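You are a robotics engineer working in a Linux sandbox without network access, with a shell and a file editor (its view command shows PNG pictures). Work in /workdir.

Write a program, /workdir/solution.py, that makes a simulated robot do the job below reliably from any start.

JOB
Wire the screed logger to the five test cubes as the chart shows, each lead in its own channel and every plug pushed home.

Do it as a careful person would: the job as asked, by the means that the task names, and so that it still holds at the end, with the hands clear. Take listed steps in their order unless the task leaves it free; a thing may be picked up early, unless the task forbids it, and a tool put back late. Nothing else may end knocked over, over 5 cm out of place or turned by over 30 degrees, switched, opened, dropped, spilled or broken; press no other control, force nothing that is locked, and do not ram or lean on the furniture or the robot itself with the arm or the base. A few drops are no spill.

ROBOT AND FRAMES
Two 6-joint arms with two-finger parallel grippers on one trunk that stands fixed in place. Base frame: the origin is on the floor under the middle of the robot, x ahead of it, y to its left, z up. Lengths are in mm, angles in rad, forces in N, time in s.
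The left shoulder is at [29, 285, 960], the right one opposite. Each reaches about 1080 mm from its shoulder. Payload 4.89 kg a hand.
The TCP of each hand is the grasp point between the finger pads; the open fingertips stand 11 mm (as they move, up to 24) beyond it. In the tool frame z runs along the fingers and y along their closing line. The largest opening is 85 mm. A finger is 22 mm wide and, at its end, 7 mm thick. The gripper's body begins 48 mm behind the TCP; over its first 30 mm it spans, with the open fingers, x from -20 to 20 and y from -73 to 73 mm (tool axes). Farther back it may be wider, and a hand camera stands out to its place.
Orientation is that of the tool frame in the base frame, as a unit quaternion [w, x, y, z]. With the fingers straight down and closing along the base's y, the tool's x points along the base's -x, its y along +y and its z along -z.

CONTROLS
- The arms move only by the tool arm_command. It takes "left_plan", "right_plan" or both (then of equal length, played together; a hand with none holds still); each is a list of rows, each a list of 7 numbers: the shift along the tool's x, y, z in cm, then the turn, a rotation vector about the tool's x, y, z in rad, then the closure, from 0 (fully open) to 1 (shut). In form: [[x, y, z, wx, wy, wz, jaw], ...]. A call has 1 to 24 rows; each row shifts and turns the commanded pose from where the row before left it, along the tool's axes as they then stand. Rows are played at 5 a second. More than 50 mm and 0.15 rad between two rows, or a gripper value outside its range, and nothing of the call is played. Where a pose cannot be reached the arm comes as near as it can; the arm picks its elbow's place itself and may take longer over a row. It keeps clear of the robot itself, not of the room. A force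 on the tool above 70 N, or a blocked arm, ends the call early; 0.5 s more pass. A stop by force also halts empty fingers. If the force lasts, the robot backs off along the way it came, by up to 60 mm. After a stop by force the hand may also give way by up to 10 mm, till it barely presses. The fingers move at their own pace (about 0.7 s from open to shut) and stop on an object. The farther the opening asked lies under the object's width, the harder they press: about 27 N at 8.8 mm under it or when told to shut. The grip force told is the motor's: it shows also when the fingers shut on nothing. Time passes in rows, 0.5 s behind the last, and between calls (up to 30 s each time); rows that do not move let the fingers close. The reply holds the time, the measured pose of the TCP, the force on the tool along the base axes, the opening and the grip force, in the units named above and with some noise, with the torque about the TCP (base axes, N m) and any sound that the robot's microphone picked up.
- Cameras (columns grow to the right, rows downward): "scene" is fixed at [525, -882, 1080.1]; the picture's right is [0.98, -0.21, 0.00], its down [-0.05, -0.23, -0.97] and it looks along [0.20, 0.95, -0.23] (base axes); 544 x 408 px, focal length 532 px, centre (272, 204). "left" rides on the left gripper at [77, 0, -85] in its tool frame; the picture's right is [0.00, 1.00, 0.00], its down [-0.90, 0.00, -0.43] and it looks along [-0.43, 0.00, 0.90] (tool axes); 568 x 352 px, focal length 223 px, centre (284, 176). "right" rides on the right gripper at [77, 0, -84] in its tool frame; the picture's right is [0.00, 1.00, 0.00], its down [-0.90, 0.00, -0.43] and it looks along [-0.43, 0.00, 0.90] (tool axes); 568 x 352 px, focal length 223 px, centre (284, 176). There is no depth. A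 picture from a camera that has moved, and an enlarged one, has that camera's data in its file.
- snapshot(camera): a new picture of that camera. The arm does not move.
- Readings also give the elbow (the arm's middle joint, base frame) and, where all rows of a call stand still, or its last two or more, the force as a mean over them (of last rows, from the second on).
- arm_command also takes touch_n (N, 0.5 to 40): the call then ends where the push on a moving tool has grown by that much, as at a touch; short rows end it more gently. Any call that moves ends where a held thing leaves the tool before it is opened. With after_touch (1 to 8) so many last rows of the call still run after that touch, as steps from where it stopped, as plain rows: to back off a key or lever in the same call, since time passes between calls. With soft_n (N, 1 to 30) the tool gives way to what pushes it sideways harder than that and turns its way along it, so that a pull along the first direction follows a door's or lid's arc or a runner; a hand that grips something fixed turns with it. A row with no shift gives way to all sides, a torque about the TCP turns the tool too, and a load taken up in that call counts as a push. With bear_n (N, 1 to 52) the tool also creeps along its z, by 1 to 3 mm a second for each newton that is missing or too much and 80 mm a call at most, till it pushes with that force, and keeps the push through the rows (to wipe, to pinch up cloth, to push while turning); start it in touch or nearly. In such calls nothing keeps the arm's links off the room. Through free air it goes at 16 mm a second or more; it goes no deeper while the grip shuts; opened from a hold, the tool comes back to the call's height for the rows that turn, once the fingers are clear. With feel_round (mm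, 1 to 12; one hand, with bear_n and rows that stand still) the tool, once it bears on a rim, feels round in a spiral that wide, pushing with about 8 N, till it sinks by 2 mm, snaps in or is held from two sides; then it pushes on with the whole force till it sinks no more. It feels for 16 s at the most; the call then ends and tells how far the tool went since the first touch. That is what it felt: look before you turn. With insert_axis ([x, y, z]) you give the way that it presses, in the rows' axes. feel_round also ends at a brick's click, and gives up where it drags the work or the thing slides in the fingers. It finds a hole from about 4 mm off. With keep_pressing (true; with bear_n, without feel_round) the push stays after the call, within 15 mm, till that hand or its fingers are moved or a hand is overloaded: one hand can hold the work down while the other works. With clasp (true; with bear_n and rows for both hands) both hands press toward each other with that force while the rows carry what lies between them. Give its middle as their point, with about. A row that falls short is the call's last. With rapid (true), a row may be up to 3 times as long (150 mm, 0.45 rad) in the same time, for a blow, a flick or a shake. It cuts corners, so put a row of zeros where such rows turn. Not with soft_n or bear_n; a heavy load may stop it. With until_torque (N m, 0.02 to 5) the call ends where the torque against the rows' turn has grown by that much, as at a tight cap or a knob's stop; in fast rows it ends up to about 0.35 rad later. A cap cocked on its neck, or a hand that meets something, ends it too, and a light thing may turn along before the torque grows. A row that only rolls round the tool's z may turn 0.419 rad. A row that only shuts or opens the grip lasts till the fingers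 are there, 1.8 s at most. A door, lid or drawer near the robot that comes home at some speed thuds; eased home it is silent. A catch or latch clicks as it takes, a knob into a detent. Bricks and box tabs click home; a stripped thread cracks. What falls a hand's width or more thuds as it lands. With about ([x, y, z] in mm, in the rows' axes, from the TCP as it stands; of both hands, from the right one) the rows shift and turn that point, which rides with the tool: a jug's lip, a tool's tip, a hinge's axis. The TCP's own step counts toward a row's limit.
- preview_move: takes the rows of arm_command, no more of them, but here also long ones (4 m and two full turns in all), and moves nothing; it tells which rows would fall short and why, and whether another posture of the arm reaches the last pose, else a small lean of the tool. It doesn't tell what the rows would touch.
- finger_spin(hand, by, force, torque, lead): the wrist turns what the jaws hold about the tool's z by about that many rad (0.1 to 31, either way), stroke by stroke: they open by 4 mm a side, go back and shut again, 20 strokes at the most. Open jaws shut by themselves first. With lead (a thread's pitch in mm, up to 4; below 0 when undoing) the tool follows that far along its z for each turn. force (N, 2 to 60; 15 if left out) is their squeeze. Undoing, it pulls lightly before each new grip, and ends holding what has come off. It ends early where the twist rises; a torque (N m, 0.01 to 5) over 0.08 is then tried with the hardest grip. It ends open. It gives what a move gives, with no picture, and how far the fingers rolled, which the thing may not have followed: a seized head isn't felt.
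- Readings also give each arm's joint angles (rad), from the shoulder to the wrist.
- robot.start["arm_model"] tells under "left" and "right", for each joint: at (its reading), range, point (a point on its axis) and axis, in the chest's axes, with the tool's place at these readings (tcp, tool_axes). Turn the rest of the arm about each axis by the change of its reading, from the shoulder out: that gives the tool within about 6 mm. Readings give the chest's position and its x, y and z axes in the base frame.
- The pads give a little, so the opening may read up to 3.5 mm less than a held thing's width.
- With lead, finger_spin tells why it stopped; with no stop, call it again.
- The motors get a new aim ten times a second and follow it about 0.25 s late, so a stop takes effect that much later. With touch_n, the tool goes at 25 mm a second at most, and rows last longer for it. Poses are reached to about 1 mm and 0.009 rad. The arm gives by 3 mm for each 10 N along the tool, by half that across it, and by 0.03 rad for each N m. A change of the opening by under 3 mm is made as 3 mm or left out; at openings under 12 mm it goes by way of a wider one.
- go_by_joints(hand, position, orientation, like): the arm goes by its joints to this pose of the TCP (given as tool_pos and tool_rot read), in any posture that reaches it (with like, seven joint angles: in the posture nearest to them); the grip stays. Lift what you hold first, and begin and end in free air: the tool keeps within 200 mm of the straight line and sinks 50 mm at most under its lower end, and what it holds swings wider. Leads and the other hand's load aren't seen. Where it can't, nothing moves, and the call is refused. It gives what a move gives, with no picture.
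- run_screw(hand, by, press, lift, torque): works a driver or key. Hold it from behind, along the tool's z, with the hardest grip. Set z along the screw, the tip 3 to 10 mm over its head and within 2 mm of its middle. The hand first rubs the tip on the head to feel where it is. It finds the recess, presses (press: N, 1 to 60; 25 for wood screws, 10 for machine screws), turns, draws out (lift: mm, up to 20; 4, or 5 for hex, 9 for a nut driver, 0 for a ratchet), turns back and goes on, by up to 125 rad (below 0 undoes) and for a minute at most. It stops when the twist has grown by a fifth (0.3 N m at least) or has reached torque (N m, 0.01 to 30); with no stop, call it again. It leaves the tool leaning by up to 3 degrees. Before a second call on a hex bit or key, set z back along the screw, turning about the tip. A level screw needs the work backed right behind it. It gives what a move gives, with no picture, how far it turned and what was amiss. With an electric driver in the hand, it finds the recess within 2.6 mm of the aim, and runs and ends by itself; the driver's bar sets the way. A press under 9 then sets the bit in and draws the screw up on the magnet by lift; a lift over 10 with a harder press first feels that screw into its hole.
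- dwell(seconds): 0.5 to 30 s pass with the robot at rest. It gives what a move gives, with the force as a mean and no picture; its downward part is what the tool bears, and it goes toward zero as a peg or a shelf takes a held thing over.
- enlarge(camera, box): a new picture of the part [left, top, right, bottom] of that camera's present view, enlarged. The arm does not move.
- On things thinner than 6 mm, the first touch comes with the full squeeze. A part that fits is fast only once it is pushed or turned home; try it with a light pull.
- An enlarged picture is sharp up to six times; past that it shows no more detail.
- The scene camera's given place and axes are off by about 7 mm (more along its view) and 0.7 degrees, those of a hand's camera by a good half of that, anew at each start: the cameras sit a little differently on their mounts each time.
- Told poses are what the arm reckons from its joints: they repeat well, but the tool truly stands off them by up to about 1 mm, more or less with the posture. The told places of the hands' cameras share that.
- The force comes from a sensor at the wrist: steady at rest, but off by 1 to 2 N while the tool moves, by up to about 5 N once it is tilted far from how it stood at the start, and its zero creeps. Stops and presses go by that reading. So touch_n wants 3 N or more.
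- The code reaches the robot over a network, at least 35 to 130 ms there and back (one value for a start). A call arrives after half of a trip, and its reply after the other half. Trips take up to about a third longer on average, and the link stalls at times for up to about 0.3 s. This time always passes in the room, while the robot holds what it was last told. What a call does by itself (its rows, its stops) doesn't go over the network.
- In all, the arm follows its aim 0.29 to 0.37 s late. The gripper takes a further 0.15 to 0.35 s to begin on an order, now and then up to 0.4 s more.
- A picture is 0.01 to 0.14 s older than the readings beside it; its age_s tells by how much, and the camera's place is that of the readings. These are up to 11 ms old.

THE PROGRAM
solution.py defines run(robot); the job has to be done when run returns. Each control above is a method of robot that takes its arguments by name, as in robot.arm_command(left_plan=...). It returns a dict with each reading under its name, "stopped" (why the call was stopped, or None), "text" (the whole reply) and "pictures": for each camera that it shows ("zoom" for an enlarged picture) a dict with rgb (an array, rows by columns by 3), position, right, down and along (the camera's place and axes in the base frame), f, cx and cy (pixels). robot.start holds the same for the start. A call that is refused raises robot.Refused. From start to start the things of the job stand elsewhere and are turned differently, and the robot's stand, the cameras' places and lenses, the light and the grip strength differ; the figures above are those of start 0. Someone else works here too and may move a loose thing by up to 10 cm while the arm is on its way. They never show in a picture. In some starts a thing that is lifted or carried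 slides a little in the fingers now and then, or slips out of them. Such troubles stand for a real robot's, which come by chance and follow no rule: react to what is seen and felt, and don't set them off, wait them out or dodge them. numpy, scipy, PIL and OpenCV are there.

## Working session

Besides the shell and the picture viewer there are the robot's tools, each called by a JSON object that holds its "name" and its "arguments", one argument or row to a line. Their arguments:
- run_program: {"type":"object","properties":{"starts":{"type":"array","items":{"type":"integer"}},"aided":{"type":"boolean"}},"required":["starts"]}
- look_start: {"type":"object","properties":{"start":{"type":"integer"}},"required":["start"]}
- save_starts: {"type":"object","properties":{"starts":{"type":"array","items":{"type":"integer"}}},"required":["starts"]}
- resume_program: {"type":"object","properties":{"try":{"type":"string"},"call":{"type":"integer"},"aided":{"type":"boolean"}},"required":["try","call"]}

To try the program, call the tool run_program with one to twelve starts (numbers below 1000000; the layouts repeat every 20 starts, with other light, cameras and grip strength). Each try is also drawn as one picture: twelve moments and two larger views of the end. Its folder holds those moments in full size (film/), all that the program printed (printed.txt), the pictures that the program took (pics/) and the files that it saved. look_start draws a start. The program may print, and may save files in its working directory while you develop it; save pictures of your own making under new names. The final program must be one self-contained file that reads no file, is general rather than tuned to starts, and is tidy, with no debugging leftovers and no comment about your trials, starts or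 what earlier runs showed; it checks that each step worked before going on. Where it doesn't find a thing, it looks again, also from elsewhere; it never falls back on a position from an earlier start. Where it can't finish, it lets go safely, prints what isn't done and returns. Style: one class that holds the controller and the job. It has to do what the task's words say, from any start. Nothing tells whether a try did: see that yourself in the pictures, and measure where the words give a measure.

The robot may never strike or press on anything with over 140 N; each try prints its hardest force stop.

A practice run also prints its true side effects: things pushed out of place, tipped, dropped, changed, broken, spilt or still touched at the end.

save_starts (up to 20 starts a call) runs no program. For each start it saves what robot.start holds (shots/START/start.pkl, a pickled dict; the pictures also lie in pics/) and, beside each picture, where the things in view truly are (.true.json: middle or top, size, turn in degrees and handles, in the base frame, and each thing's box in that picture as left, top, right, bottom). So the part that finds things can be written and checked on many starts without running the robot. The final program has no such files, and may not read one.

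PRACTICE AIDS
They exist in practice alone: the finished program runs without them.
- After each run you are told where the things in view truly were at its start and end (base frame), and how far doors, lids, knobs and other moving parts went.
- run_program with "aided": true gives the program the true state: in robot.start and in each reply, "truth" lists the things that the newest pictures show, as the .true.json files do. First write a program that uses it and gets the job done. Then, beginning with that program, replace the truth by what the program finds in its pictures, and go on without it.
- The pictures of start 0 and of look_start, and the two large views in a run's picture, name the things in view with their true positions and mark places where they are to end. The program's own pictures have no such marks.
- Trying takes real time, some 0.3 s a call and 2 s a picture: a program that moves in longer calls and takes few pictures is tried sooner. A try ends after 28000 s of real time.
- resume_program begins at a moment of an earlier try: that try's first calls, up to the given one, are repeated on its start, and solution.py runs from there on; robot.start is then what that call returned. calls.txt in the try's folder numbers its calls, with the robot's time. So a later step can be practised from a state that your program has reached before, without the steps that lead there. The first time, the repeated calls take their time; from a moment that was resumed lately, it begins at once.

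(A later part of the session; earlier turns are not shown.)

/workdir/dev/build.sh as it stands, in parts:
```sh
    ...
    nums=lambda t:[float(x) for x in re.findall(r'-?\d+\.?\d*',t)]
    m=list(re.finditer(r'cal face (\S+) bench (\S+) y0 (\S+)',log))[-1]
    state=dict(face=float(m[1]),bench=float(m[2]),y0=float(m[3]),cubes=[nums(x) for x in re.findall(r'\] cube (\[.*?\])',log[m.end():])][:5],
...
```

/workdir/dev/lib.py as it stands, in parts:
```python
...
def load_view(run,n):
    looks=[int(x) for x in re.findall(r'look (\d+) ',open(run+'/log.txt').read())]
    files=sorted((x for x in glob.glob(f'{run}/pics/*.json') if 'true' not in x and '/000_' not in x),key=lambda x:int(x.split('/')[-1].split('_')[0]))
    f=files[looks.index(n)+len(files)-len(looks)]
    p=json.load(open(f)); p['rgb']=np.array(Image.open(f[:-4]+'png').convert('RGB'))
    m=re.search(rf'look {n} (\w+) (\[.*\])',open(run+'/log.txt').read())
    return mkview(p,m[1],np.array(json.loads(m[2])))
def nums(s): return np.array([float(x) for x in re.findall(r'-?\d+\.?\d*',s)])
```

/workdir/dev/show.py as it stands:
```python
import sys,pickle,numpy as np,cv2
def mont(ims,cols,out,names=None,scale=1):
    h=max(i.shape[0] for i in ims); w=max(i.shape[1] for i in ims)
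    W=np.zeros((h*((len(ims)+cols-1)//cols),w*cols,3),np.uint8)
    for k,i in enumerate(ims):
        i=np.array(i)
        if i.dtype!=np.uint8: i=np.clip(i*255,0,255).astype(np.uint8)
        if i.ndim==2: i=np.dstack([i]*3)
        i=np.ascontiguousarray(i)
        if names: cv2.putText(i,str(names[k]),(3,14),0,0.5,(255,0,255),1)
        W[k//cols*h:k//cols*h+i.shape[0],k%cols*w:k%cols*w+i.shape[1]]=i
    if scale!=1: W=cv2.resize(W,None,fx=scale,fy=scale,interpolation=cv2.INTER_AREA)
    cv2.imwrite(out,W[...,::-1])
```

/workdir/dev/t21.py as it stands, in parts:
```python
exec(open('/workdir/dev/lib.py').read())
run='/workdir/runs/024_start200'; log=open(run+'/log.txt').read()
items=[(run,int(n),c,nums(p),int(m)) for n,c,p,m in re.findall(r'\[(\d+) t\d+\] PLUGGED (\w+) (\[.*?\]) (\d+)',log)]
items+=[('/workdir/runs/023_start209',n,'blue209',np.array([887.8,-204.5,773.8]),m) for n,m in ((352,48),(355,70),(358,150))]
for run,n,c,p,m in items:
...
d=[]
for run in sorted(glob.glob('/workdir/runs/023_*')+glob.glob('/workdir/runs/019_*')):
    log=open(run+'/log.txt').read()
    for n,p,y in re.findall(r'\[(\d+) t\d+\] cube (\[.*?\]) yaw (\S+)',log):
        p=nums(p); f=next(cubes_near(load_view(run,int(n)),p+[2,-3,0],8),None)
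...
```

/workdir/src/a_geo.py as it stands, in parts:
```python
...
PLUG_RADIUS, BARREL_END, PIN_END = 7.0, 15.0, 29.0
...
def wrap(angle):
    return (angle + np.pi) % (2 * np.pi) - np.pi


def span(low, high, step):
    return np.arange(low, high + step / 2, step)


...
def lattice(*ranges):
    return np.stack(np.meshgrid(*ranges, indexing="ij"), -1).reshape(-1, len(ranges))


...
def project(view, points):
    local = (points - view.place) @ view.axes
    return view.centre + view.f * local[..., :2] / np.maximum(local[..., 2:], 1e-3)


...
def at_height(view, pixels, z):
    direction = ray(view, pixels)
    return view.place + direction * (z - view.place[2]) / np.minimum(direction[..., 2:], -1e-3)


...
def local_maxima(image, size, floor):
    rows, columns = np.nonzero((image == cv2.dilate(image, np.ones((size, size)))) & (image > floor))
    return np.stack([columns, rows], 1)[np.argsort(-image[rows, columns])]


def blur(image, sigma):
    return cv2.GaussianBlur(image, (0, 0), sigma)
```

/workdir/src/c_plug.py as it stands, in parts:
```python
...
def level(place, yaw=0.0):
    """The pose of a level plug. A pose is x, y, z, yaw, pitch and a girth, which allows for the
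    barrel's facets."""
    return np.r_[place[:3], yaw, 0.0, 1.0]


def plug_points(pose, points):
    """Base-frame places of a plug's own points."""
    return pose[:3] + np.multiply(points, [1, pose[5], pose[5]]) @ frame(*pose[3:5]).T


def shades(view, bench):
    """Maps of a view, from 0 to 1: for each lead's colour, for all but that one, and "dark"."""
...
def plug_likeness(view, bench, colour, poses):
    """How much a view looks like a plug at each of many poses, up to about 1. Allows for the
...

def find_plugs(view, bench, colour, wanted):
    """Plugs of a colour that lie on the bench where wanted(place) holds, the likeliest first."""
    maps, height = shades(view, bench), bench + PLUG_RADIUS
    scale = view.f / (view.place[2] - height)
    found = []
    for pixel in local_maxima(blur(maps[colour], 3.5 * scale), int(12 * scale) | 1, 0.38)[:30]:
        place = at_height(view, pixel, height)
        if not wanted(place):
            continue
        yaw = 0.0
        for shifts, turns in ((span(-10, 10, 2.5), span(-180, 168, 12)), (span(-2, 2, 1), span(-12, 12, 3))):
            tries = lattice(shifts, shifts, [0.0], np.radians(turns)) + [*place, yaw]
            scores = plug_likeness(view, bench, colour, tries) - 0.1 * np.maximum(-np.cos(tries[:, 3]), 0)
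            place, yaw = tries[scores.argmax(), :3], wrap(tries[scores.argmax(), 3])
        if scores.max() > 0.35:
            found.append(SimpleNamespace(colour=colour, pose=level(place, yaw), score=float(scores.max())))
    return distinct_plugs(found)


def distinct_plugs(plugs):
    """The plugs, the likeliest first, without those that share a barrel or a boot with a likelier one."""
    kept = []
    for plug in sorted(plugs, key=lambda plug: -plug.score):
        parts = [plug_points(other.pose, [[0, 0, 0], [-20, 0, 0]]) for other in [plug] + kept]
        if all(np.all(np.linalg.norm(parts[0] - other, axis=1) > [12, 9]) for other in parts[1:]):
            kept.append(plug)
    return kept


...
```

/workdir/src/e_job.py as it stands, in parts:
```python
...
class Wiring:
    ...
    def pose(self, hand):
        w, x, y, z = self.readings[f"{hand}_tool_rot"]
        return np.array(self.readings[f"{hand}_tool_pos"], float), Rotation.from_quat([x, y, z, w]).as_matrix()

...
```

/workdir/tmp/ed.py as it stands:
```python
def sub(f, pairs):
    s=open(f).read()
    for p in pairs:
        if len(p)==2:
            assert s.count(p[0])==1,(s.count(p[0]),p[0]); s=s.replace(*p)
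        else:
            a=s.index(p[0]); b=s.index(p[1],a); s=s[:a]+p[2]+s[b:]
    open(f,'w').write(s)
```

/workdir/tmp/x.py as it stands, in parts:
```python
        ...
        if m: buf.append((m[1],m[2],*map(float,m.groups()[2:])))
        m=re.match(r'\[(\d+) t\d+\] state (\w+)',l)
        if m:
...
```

View /workdir/tmp/m.png

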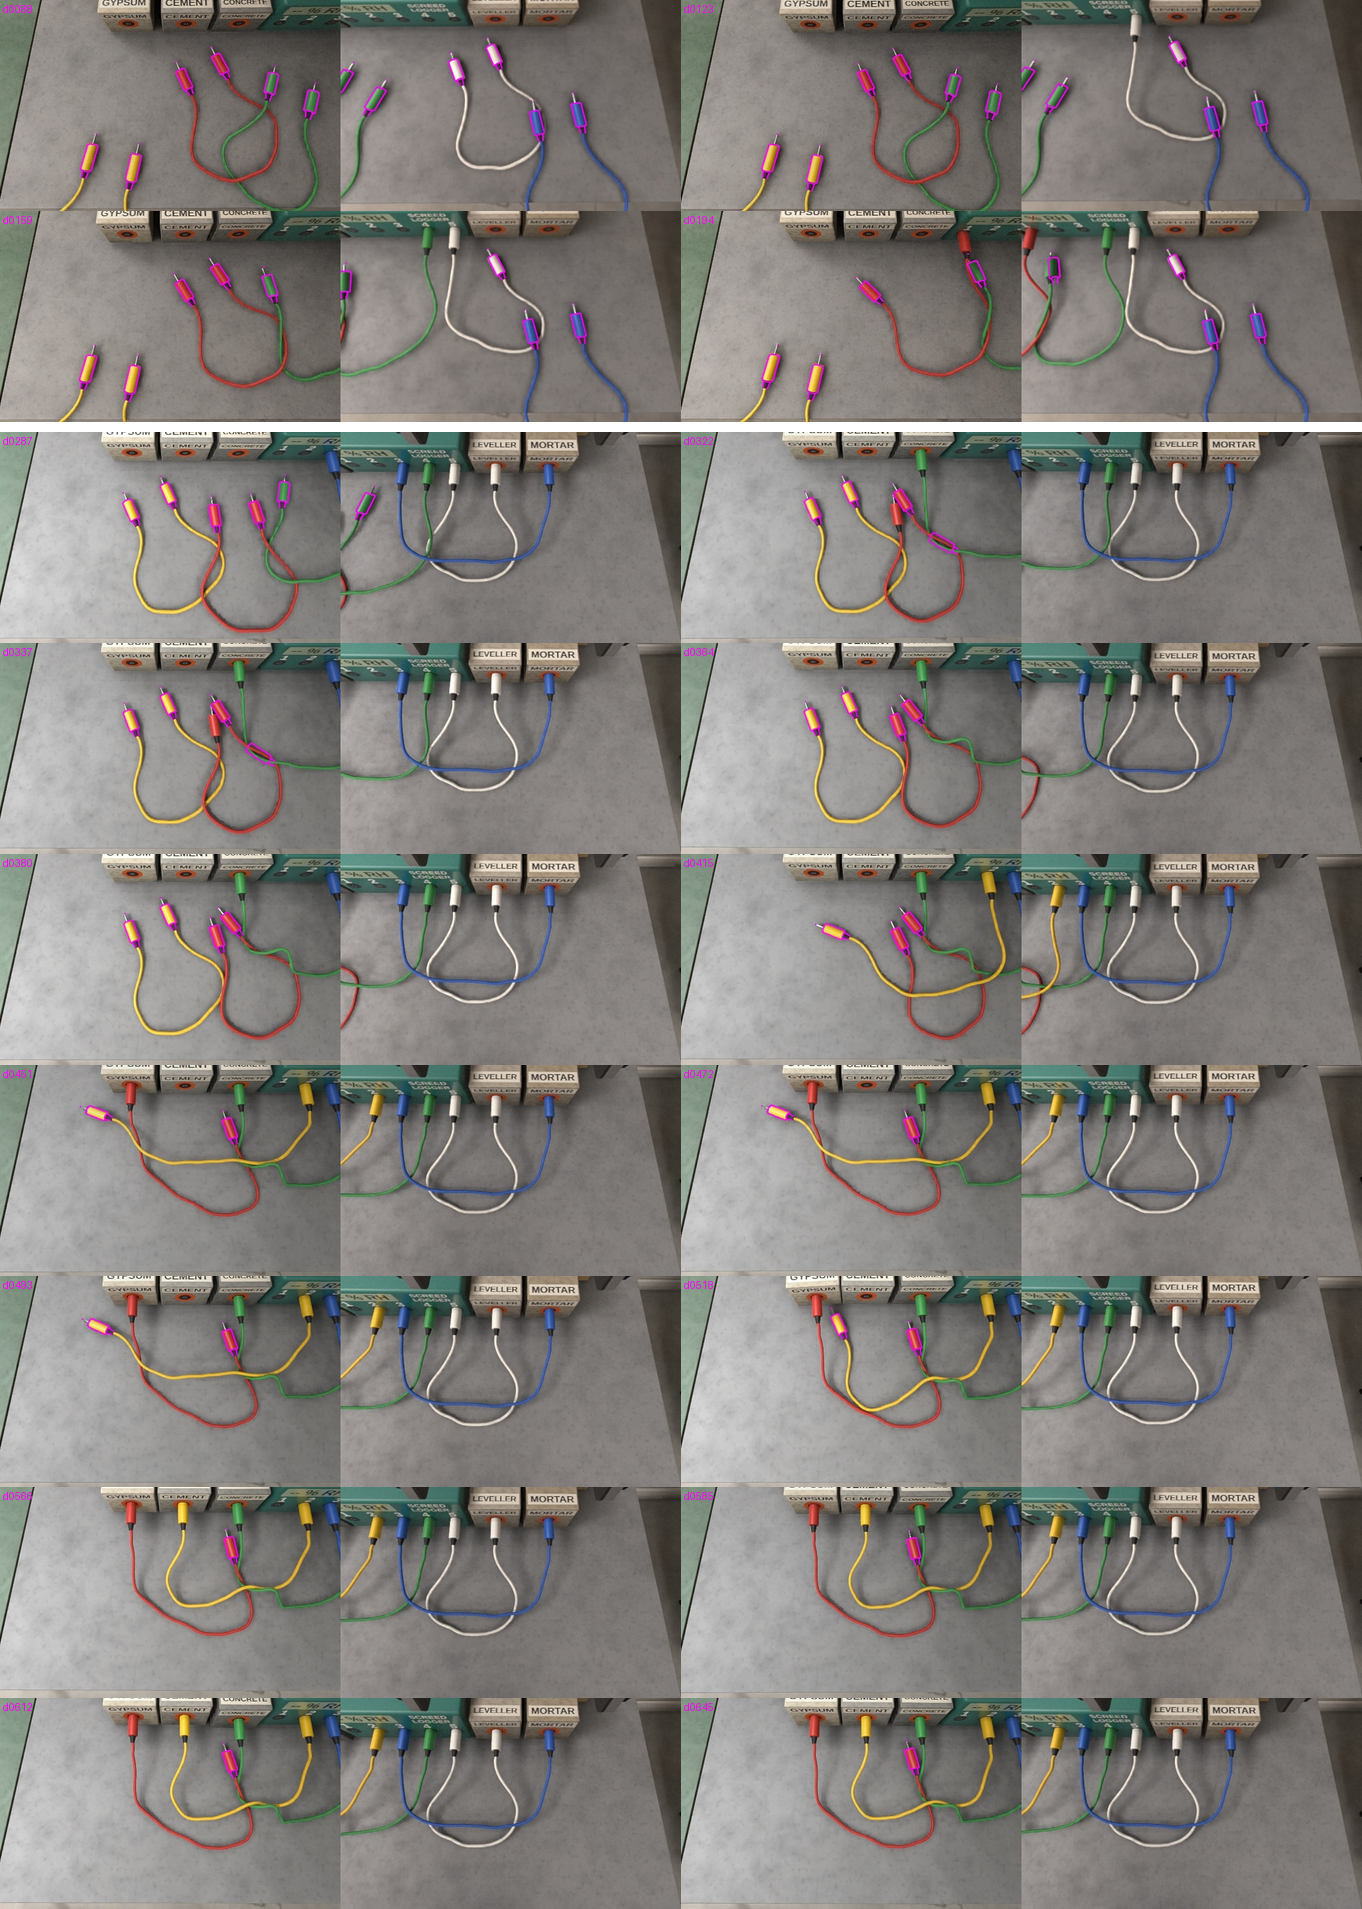

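```bash
cd /workdir && cat > dev/t22.py <<'P'
exec(open('/workdir/dev/lib.py').read())
import collections
rows=[]
for run in sorted(glob.glob('/workdir/runs/019_*')+glob.glob('/workdir/runs/02[35-9]_*')+glob.glob('/workdir/runs/03*')):
    if run.endswith('023_start209'): continue
    log=open(run+'/log.txt').read()
    m=list(re.finditer(r'cal face (\S+) bench (\S+) y0 (\S+)',log))[-1]; face,bench,y0=map(float,m.groups())
    last=[]
    for c in re.findall(r'\] cube (\[.*?\])',log):
        p=nums(c); last=[l for l in last if abs(l[1]-p[1])>30]+[p]
    ys=sorted([p[1] for p in last],reverse=True)+[y0+(2-i)*38 for i in range(5)]
    for part in re.split(r'(?=\[\d+ t\d+\] state )',log)[1:]:
        st=re.search(r'state (\w+)',part)[1]
        g=re.search(r'\[(\d+) t\d+\] plug (\w+) (\[.*?\]) (\[.*?\]) \S+ met (\S+) clutter (\S+) grip \((.*?)\)',part)
        if not g: continue
        tilt=float(re.search(r'hand \w+ (\S+)',part)[1])
        station,aside,op=nums(g[7]); pose=level(nums(g[3]),np.radians(nums(g[4])[0]))
        sb=re.search(r'SETBACK Setback: (.*)',part); out='ok' if not sb else ' '.join(sb[1].split()[-3:])[:14]
        fingers=plug_points(pose,lattice(station-28*np.tan(tilt)+span(-11,11,2),aside+np.array([-op/2-7,-op/2-3.5,-op/2,op/2,op/2+3.5,op/2+7]),[0.0]))
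        clear=99
        for y,s in zip(ys,st):
            if s!='e':
                dx=face-fingers[:,0]; r=np.interp(dx,[0,30,30.1,40],[7,7,4.2,2.6])
                clear=min(clear,(np.hypot(np.maximum(dx-40,0),fingers[:,1]-y)-r).min())
        rows.append((run[14:],int(g[1]),int(station),float(g[6]),clear,out))
T=collections.defaultdict(collections.Counter)
for r in rows: T[(r[2],'HIT' if r[4]<0 else 'near' if r[4]<10 else 'free')][r[5]]+=1
for k in sorted(T): print(k,dict(T[k]))
print([ (r[0][-3:],r[2],r[3],round(r[4]),r[5]) for r in rows if r[2] in(-4,-8) and (r[5]!='ok' or r[3]>0.12)])
P
python dev/t22.py
```

```text
(-34, 'free') {'lead is caught': 4, 'ok': 2}
(-28, 'free') {'ok': 5, 'lead is caught': 2, 'the measured o': 1}
(-20, 'free') {'ok': 1}
(-20, 'near') {'ok': 1}
(-14, 'free') {'ok': 1, 'lead is caught': 1, 'push it aside.': 1}
(-14, 'near') {'lead is caught': 1}
(-8, 'free') {'ok': 7}
(-4, 'free') {'ok': 367, 'push it aside.': 3, 'lead is caught': 1, 'the way down.': 1}
(-4, 'near') {'ok': 2, 'the way down.': 2, 'the plug alone': 1}
(4, 'HIT') {'the way down.': 3}
(4, 'free') {'the plug alone': 1}
(4, 'near') {'the way down.': 1}
(12, 'HIT') {'the way down.': 4}
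(12, 'free') {'ok': 9}
(12, 'near') {'the way down.': 2}
(19, 'HIT') {'the way down.': 6}
(19, 'free') {'ok': 2}
(19, 'near') {'the way down.': 2}
(31, 'HIT') {'the way down.': 9}
(31, 'free') {'push it aside.': 2, 'ok': 3}
[('t14', -4, 0.15, 57, 'push it aside.'), ('t17', -4, 0.83, 12, 'lead is caught'), ('t17', -4, 0.21, 46, 'ok'), ('t19', -8, 0.15, 47, 'ok'), ('t19', -4, 0.0, 13, 'the way down.'), ('207', -8, 0.15, 47, 'ok'), ('210', -8, 0.16, 56, 'ok'), ('209', -8, 0.14, 73, 'ok'), ('216', -4, 0.15, 10, 'push it aside.'), ('216', -4, 0.73, 4, 'the way down.'), ('216', -4, 1.15, 2, 'the way down.'), ('216', -4, 0.47, 17, 'ok'), ('217', -8, 0.15, 74, 'ok'), ('219', -4, 0.0, 22, 'push it aside.'), ('219', -4, 1.0, 10, 'ok'), ('239', -4, 0.0, 10, 'the plug alone'), ('239', -8, 0.18, 65, 'ok')]
```

```bash
cd /workdir && cat dev/t13.py; cat dev/t15.py; ls runs/025_start219/d03[23]*
```

```text
# grip planner on saved close-ups: python dev/t13.py run:call ...
exec(open('/workdir/dev/lib.py').read())
ims=[]
for run in sys.argv[1:]:
    run,*calls=run.split(':'); run='/workdir/runs/'+run
    log=open(run+'/log.txt').read()
    face,bench=map(float,re.findall(r'cal face (\S+) bench (\S+)',log)[-1])
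    for m in re.finditer(r'\[(\d+) t\d+\] plug (\w+) (\[.*?\]) (\[.*?\]) \S+ met \S+ clutter (\S+)',log):
        n=int(m[1])
        if calls and str(n) not in calls or not calls and float(m[5])<0.03: continue
        looks=[int(x) for x in re.findall(r'look (\d+) ',log) if int(x)<=n]
        k=looks[-2] if looks[-1]-looks[-2]<=2 else looks[-1]
        v=load_view(run,k); pose=np.r_[nums(m[3]),np.radians(nums(m[4])),1]
        plug=SimpleNamespace(pose=pose,colour=m[2])
        others=[p for c in COLOURS for p in find_plugs(v,bench,c,lambda q:np.linalg.norm(q-pose[:3])>10 and q[0]<face-8) if p.score>.6 and np.linalg.norm(p.pose[:3]-pose[:3])>10]
        g=best_grip(v,bench,face,plug,others,[])
        along,across=span(-50,45,.5),span(-24,24,.5)
        w=obstacles(v,bench,face,plug,others,along,across)
        pts=plug_points(level(pose,pose[3]),lattice(along,across,[-2.])).reshape(len(along),len(across),3)
        im=np.clip(pick(v.rgb,project(v,pts)),0,255).astype(np.uint8).copy()
        wi=cv2.applyColorMap(np.clip(w*60,0,255).astype(np.uint8),cv2.COLORMAP_HOT)[...,::-1].copy()
        for I in (im,wi):
            for sd in (1,-1):
                e=g.aside+sd*g.opening/2
                cv2.rectangle(I,(int((e+24)*2),int((g.station-11+50)*2)),(int((e+sd*7+24)*2),int((g.station+11+50)*2)),(0,255,255),1)
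        I=np.hstack([im[::-1,::-1],wi[::-1,::-1]]).copy()
        cv2.putText(I,f'{run[-7:]}:{n} {g.station:.0f} {g.cost:.2f}',(2,12),0,0.42,(255,0,255),1,cv2.LINE_AA); ims.append(I)
c=8
while len(ims)%c: ims.append(ims[0]*0)
cv2.imwrite('/workdir/tmp/m.png',np.vstack([np.hstack(ims[i:i+c]) for i in range(0,len(ims),c)])[...,::-1]); print(len(ims))
# white detector on all overviews: weakest true and strongest false score
exec(open('/workdir/dev/lib.py').read())
import os
if not os.path.exists('/workdir/tmp/tops.pkl'):
    D=[]
    for run in sorted(glob.glob('/workdir/runs/01[05]_*')):
        L=open(run+'/log.txt').read().splitlines(); seen=set()
        c=[l for l in L if 'cal face' in l][-1]; face,bench,_,y0=nums(c.split('face')[1])[:4]
        for i,l in enumerate(L):
            if '] state' in l:
                st=l.split()[3]
                if st in seen or 'p' in st or len(seen)>8: continue
                seen.add(st)
                looks=[int(x.split()[1]) for x in L[:i] if x.startswith('   look')][-8:]
                V=[v for v in (load_view(run,n) for n in looks) if abs(v.place[2]-bench-335)<10][-2:]
                for v in V: v.rgb=v.rgb.astype(np.uint8)
                D.append((run[-11:],looks[-1],face,bench,y0,st,V))
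    pickle.dump(D,open('/workdir/tmp/tops.pkl','wb'))
D=pickle.load(open('/workdir/tmp/tops.pkl','rb')); R=[]; ims=[]
for run,n,face,bench,y0,st,V in D:
    ys=y0+np.array([295,215,135,-137,-220,76,38,0,-38,-76]); cols=[{c[0]:c for c in COLOURS}[k] for k in 'rygwbrybgw']
    for v in V: v.rgb=v.rgb.astype(np.float32)
    for col in sys.argv[1:]:
        free=sum(s=='e' and c==col for s,c in zip(st,cols))
        if not free: continue
        F=[]
        for v in V:
            I=[at_height(v,project(v,np.array([face-15,y,bench+35])),bench+7) for y,s,c in zip(ys,st,cols) if c==col and s!='e']
            for p in find_plugs(v,bench,col,lambda p:p[0]<face-8 and all(np.linalg.norm(p-q)>24 for q in I)): p.v=v; F.append(p)
        F=distinct_plugs(F); sc=[p.score for p in F]+[0,0,0]
        R.append((sc[free-1],sc[free]))
        if sc[free-1]<0.72 or sc[free]>0.5:
            print(run,n,col,free,np.array(sc[:free+2]))
            if F and len(ims)<6:
                v=F[min(free,len(F))-1].v; im=np.clip(v.rgb,0,255).astype(np.uint8).copy()
                for p in F[:free+1]: draw_plug(v,p.pose,im=im)
                ims+= [im[::-1,::-1], np.repeat((v.shades[col]*255).astype(np.uint8)[::-1,::-1,None],3,2)]
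    for v in V: v.rgb=v.shades=None
print(len(R),np.percentile(R,[0,5,50,95,100],axis=0).T)
if ims: mont(ims,4,'/workdir/tmp/m.png')
runs/025_start219/d0322_Ltop.jpg
runs/025_start219/d0322_Rtop.jpg
runs/025_start219/d0328_1near.jpg
runs/025_start219/d0328_2near.jpg
runs/025_start219/d0337_Ltop.jpg
runs/025_start219/d0337_Rtop.jpg
```

```bash
cd /workdir && cat > dev/t23.py <<'P'
exec(open('/workdir/dev/lib.py').read())
run='/workdir/runs/025_start219'; log=open(run+'/log.txt').read()
face,bench=map(float,re.findall(r'cal face (\S+) bench (\S+)',log)[-1])
looks=[int(x) for x in re.findall(r'look (\d+) ',log)]
for n in (322,337,364):
    v=load_view(run,[k for k in looks if k<=n][-2]); t=time.time()
    print(n,[(p.pose[:2].round().tolist(),round(np.degrees(p.pose[3])),round(p.score,2)) for p in find_plugs(v,bench,'red',lambda q:q[0]<face-8)],f'{time.time()-t:.1f}s')
P
python dev/t23.py; python dev/t15.py red yellow blue green white | tail -12
cd tmp && python - <<'P'
from ed import sub
sub('../src/c_plug.py',[
('def find_plugs(view, bench, colour, wanted):','def distinct_plugs(plugs):','''def match_plug(view, bench, colour, place):
    """The likeliest plug of a colour that lies on the bench near a place."""
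    yaw = 0.0
    for shifts, turns in ((span(-10, 10, 2.5), span(-180, 168, 12)), (span(-2, 2, 1), span(-12, 12, 3))):
        tries = lattice(shifts, shifts, [0.0], np.radians(turns)) + [*place, yaw]
        scores = plug_likeness(view, bench, colour, tries) - 0.1 * np.maximum(-np.cos(tries[:, 3]), 0)
        place, yaw = tries[scores.argmax(), :3], wrap(tries[scores.argmax(), 3])
    return SimpleNamespace(colour=colour, pose=level(place, yaw), score=float(scores.max()))


def find_plugs(view, bench, colour, wanted):
    """Plugs of a colour that lie on the bench where wanted(place) holds, the likeliest first.
    A second search, with the clear finds blotted out, tells apart plugs that touch."""
    shade, height = shades(view, bench)[colour].copy(), bench + PLUG_RADIUS
    scale = view.f / (view.place[2] - height)
    matches = {}
    for _ in range(2):
        for pixel in local_maxima(blur(shade, 3.5 * scale), int(12 * scale) | 1, 0.38)[:30]:
            place = at_height(view, pixel, height)
            if tuple(pixel) not in matches and wanted(place):
                matches[tuple(pixel)] = match_plug(view, bench, colour, place)
        for plug in matches.values():
            if plug.score > 0.7:
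                corners = plug_points(plug.pose, [[17, 8, 0], [17, -8, 0], [-17, -8, 0], [-17, 8, 0]])
                cv2.fillConvexPoly(shade, np.round(project(view, corners)).astype(np.int32), 0)
    return distinct_plugs([plug for plug in matches.values() if plug.score > 0.35])


'''),
])
P
cd .. && sed -n '/^def match_plug/,/^def grip_pose/p' src/c_plug.py | tail -16; python dev/t23.py; python dev/t15.py red yellow blue green white | tail -12
```

```text
322 [([771.0, 121.0], 30, 0.85), ([712.0, 71.0], 60, 0.56), ([711.0, 129.0], -177, 0.37), ([660.0, 148.0], -21, 0.35)] 0.2s
337 [([772.0, 122.0], 30, 0.84), ([713.0, 72.0], 57, 0.55)] 0.2s
364 [([751.0, 129.0], 18, 0.99), ([772.0, 107.0], 36, 0.98)] 0.2s
/010_start3 234 yellow 2 [0.95 0.69 0.   0.  ]
/010_start4 307 blue 1 [0.71 0.   0.  ]
/010_start4 339 blue 1 [0.72 0.   0.  ]
015_start10 410 red 1 [1.   0.52 0.45]
015_start10 410 yellow 1 [1.   0.56 0.46]
015_start12 176 green 1 [0.98 0.97 0.  ]
015_start12 302 red 2 [1.   0.93 0.92 0.  ]
/015_start5 379 yellow 2 [1.   1.   0.51 0.  ]
/015_start5 413 red 1 [1.  0.6 0. ]
/015_start8 571 yellow 1 [1.   0.56 0.44]
499 [[0.69 0.81 0.98 1.   1.  ]
 [0.   0.   0.   0.43 0.97]]
                corners = plug_points(plug.pose, [[17, 8, 0], [17, -8, 0], [-17, -8, 0], [-17, 8, 0]])
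                cv2.fillConvexPoly(shade, np.round(project(view, corners)).astype(np.int32), 0)
    return distinct_plugs([plug for plug in matches.values() if plug.score > 0.35])


def distinct_plugs(plugs):
    """The plugs, the likeliest first, without those that share a barrel or a boot with a likelier one."""
    kept = []
    for plug in sorted(plugs, key=lambda plug: -plug.score):
        parts = [plug_points(other.pose, [[0, 0, 0], [-20, 0, 0]]) for other in [plug] + kept]
        if all(np.all(np.linalg.norm(parts[0] - other, axis=1) > [12, 9]) for other in parts[1:]):
            kept.append(plug)
    return kept


def grip_pose(pose, tilt, back=0.0, grip=BARREL_GRIP):
322 [([771.0, 121.0], 30, 0.85), ([750.0, 133.0], 12, 0.84), ([712.0, 71.0], 60, 0.56), ([660.0, 148.0], -21, 0.35)] 0.3s
337 [([772.0, 122.0], 30, 0.84), ([750.0, 134.0], 12, 0.84), ([713.0, 72.0], 57, 0.55)] 0.3s
364 [([751.0, 129.0], 18, 0.99), ([772.0, 107.0], 36, 0.98)] 0.2s
/015_start1 484 blue 2 [0.99 0.98 0.55 0.  ]
/015_start1 517 blue 2 [0.98 0.98 0.57 0.  ]
/015_start1 551 blue 2 [0.99 0.97 0.55 0.  ]
015_start10 410 red 1 [1.   0.52 0.45]
015_start10 410 yellow 1 [1.   0.56 0.46]
015_start12 176 green 1 [0.98 0.97 0.  ]
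015_start12 302 red 2 [1.   0.93 0.92 0.  ]
/015_start5 379 yellow 2 [1.   1.   0.51 0.  ]
/015_start5 413 red 1 [1.  0.6 0. ]
/015_start8 571 yellow 1 [1.   0.56 0.44]
499 [[0.69 0.81 0.98 1.   1.  ]
 [0.   0.   0.   0.44 0.97]]
```

```bash
cd /workdir && wc -l src/*.py && cat src/d_cord.py
```

```text
  161 src/a_geo.py
  248 src/b_sock.py
  182 src/c_plug.py
   62 src/d_cord.py
  688 src/e_job.py
 1341 total
# ---------------------------------------------------------------- room for the fingers

def obstacles(view, bench, face, plug, others, along, across):
    """A map, in a plug's own axes, of what lies around it or on it: cords count 1, firmer things more."""
    points = plug_points(level(plug.pose, plug.pose[3]), lattice(along, across, [0.0]))
    points = points.reshape(len(along), len(across), 3)
    maps, pixels = shades(view, bench), project(view, points)
    aside = np.abs(across) - 2.5 * pixel_size(view, plug.pose[:3])
    body = aside < np.interp(along, [-26, -25, -17, -16, 16, 17, 31, 32], [-9, 3, 4.5, 7.3, 7.3, 3, 3, -9])[:, None]
    own_cord = aside < np.interp(along, [-60, -25, -24], [9, 3, -9])[:, None]
    shown = {colour: pick(maps[colour], pixels) for colour in COLOURS}
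    shown["white"] *= ~body
    shown[plug.colour] *= ~(body | own_cord)
    things = np.clip(3 * np.max(list(shown.values()), axis=0) - 1.2, 0, 1)
    barrels = cv2.morphologyEx(things, cv2.MORPH_OPEN, cv2.getStructuringElement(cv2.MORPH_ELLIPSE, (19, 19)))
    weights = things * (1 + 2 * body) + 3 * barrels + 10 * (points[..., 0] > face - 3)
    for other in others:
        ahead, left, _ = np.moveaxis((points - other.pose[:3]) @ frame(other.pose[3]), -1, 0)
        weights = np.maximum(weights, 2 * (np.hypot(ahead - np.clip(ahead, BOOT[0][0], PIN_END - 2), left) < 3))
    return blur(weights.astype(np.float32), 1.5)


def best_grip(view, bench, face, plug, others, snags):
    """The grip on a plug that leaves the fingers most room, and has not failed before."""
    along, across = span(-50, 45, 0.5), span(-24, 24, 0.5)
    weights, grips = obstacles(view, bench, face, plug, others, along, across), []
    gaps = np.array([1.3, 2.3, 3.5])
    for station, radius, handicap in GRIP_STATIONS:
        profile = weights[np.abs(along - station) < FINGER_HALF_WIDTH + 1].mean(axis=0)
        outward = np.array([across, -across])[:, None]
        swept = (outward >= 0) & (outward < radius + gaps[:, None] + FINGER_THICKNESS + 0.5)
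        crowds = swept @ profile / 16 + 0.01 * (gaps.max() - gaps)
        left, right = gaps[crowds.argmin(axis=1)]
        centre = plug_points(plug.pose, [station, 0, 0])
        cost = handicap + crowds.min(axis=1).sum() + 0.3 * sum(np.linalg.norm(centre - snag) < 6 for snag in snags)
        grips.append(SimpleNamespace(station=station, aside=(left - right) / 2, width=2 * radius, centre=centre,
                                     opening=max(2 * radius + left + right, 12.0), firm=handicap < 0.1, cost=cost))
    return min(grips, key=lambda grip: grip.cost)


def clutter(view, bench, pose, colour):
    """The share of the bench around a pose that the leads of other colours take up."""
    points = plug_points(pose, lattice(span(-25, 25, 2), span(-20, 20, 2), [-2.0]))
    return float(pick(shades(view, bench)["not " + colour], project(view, points)).mean())


def cord_shape(one, other):
    """About where a slack cord lies between two plugs that point ahead."""
    gap = other[1] - one[1]
    reach, splay = max(200 - 0.4 * abs(gap), 60), np.clip(1.5 * (205 - abs(gap)), 0, 135) * np.sign(gap)
    ends = np.array([one[:2], other[:2]])
    first, last = ends + [BOOT[0][0], 0]
    t = np.linspace(0, 1, 60)[:, None]
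    curve = ((1 - t) ** 3 * first + 3 * (1 - t) ** 2 * t * (first - [reach, splay])
             + 3 * (1 - t) * t ** 2 * (last - [reach, -splay]) + t ** 3 * last)
    return np.r_[curve, ends]


def cover(cord, pose, reach=31.0):
    """How likely a cord of that shape is to lie in the way of a grip on a plug, from 0 to 1."""
    barrel = plug_points(pose, [[-10, 0, 0], [0, 0, 0], [10, 0, 0]])[:, None, :2]
    return float(np.clip((reach - np.linalg.norm(barrel - cord, axis=-1).min()) / 18, 0, 1))
```

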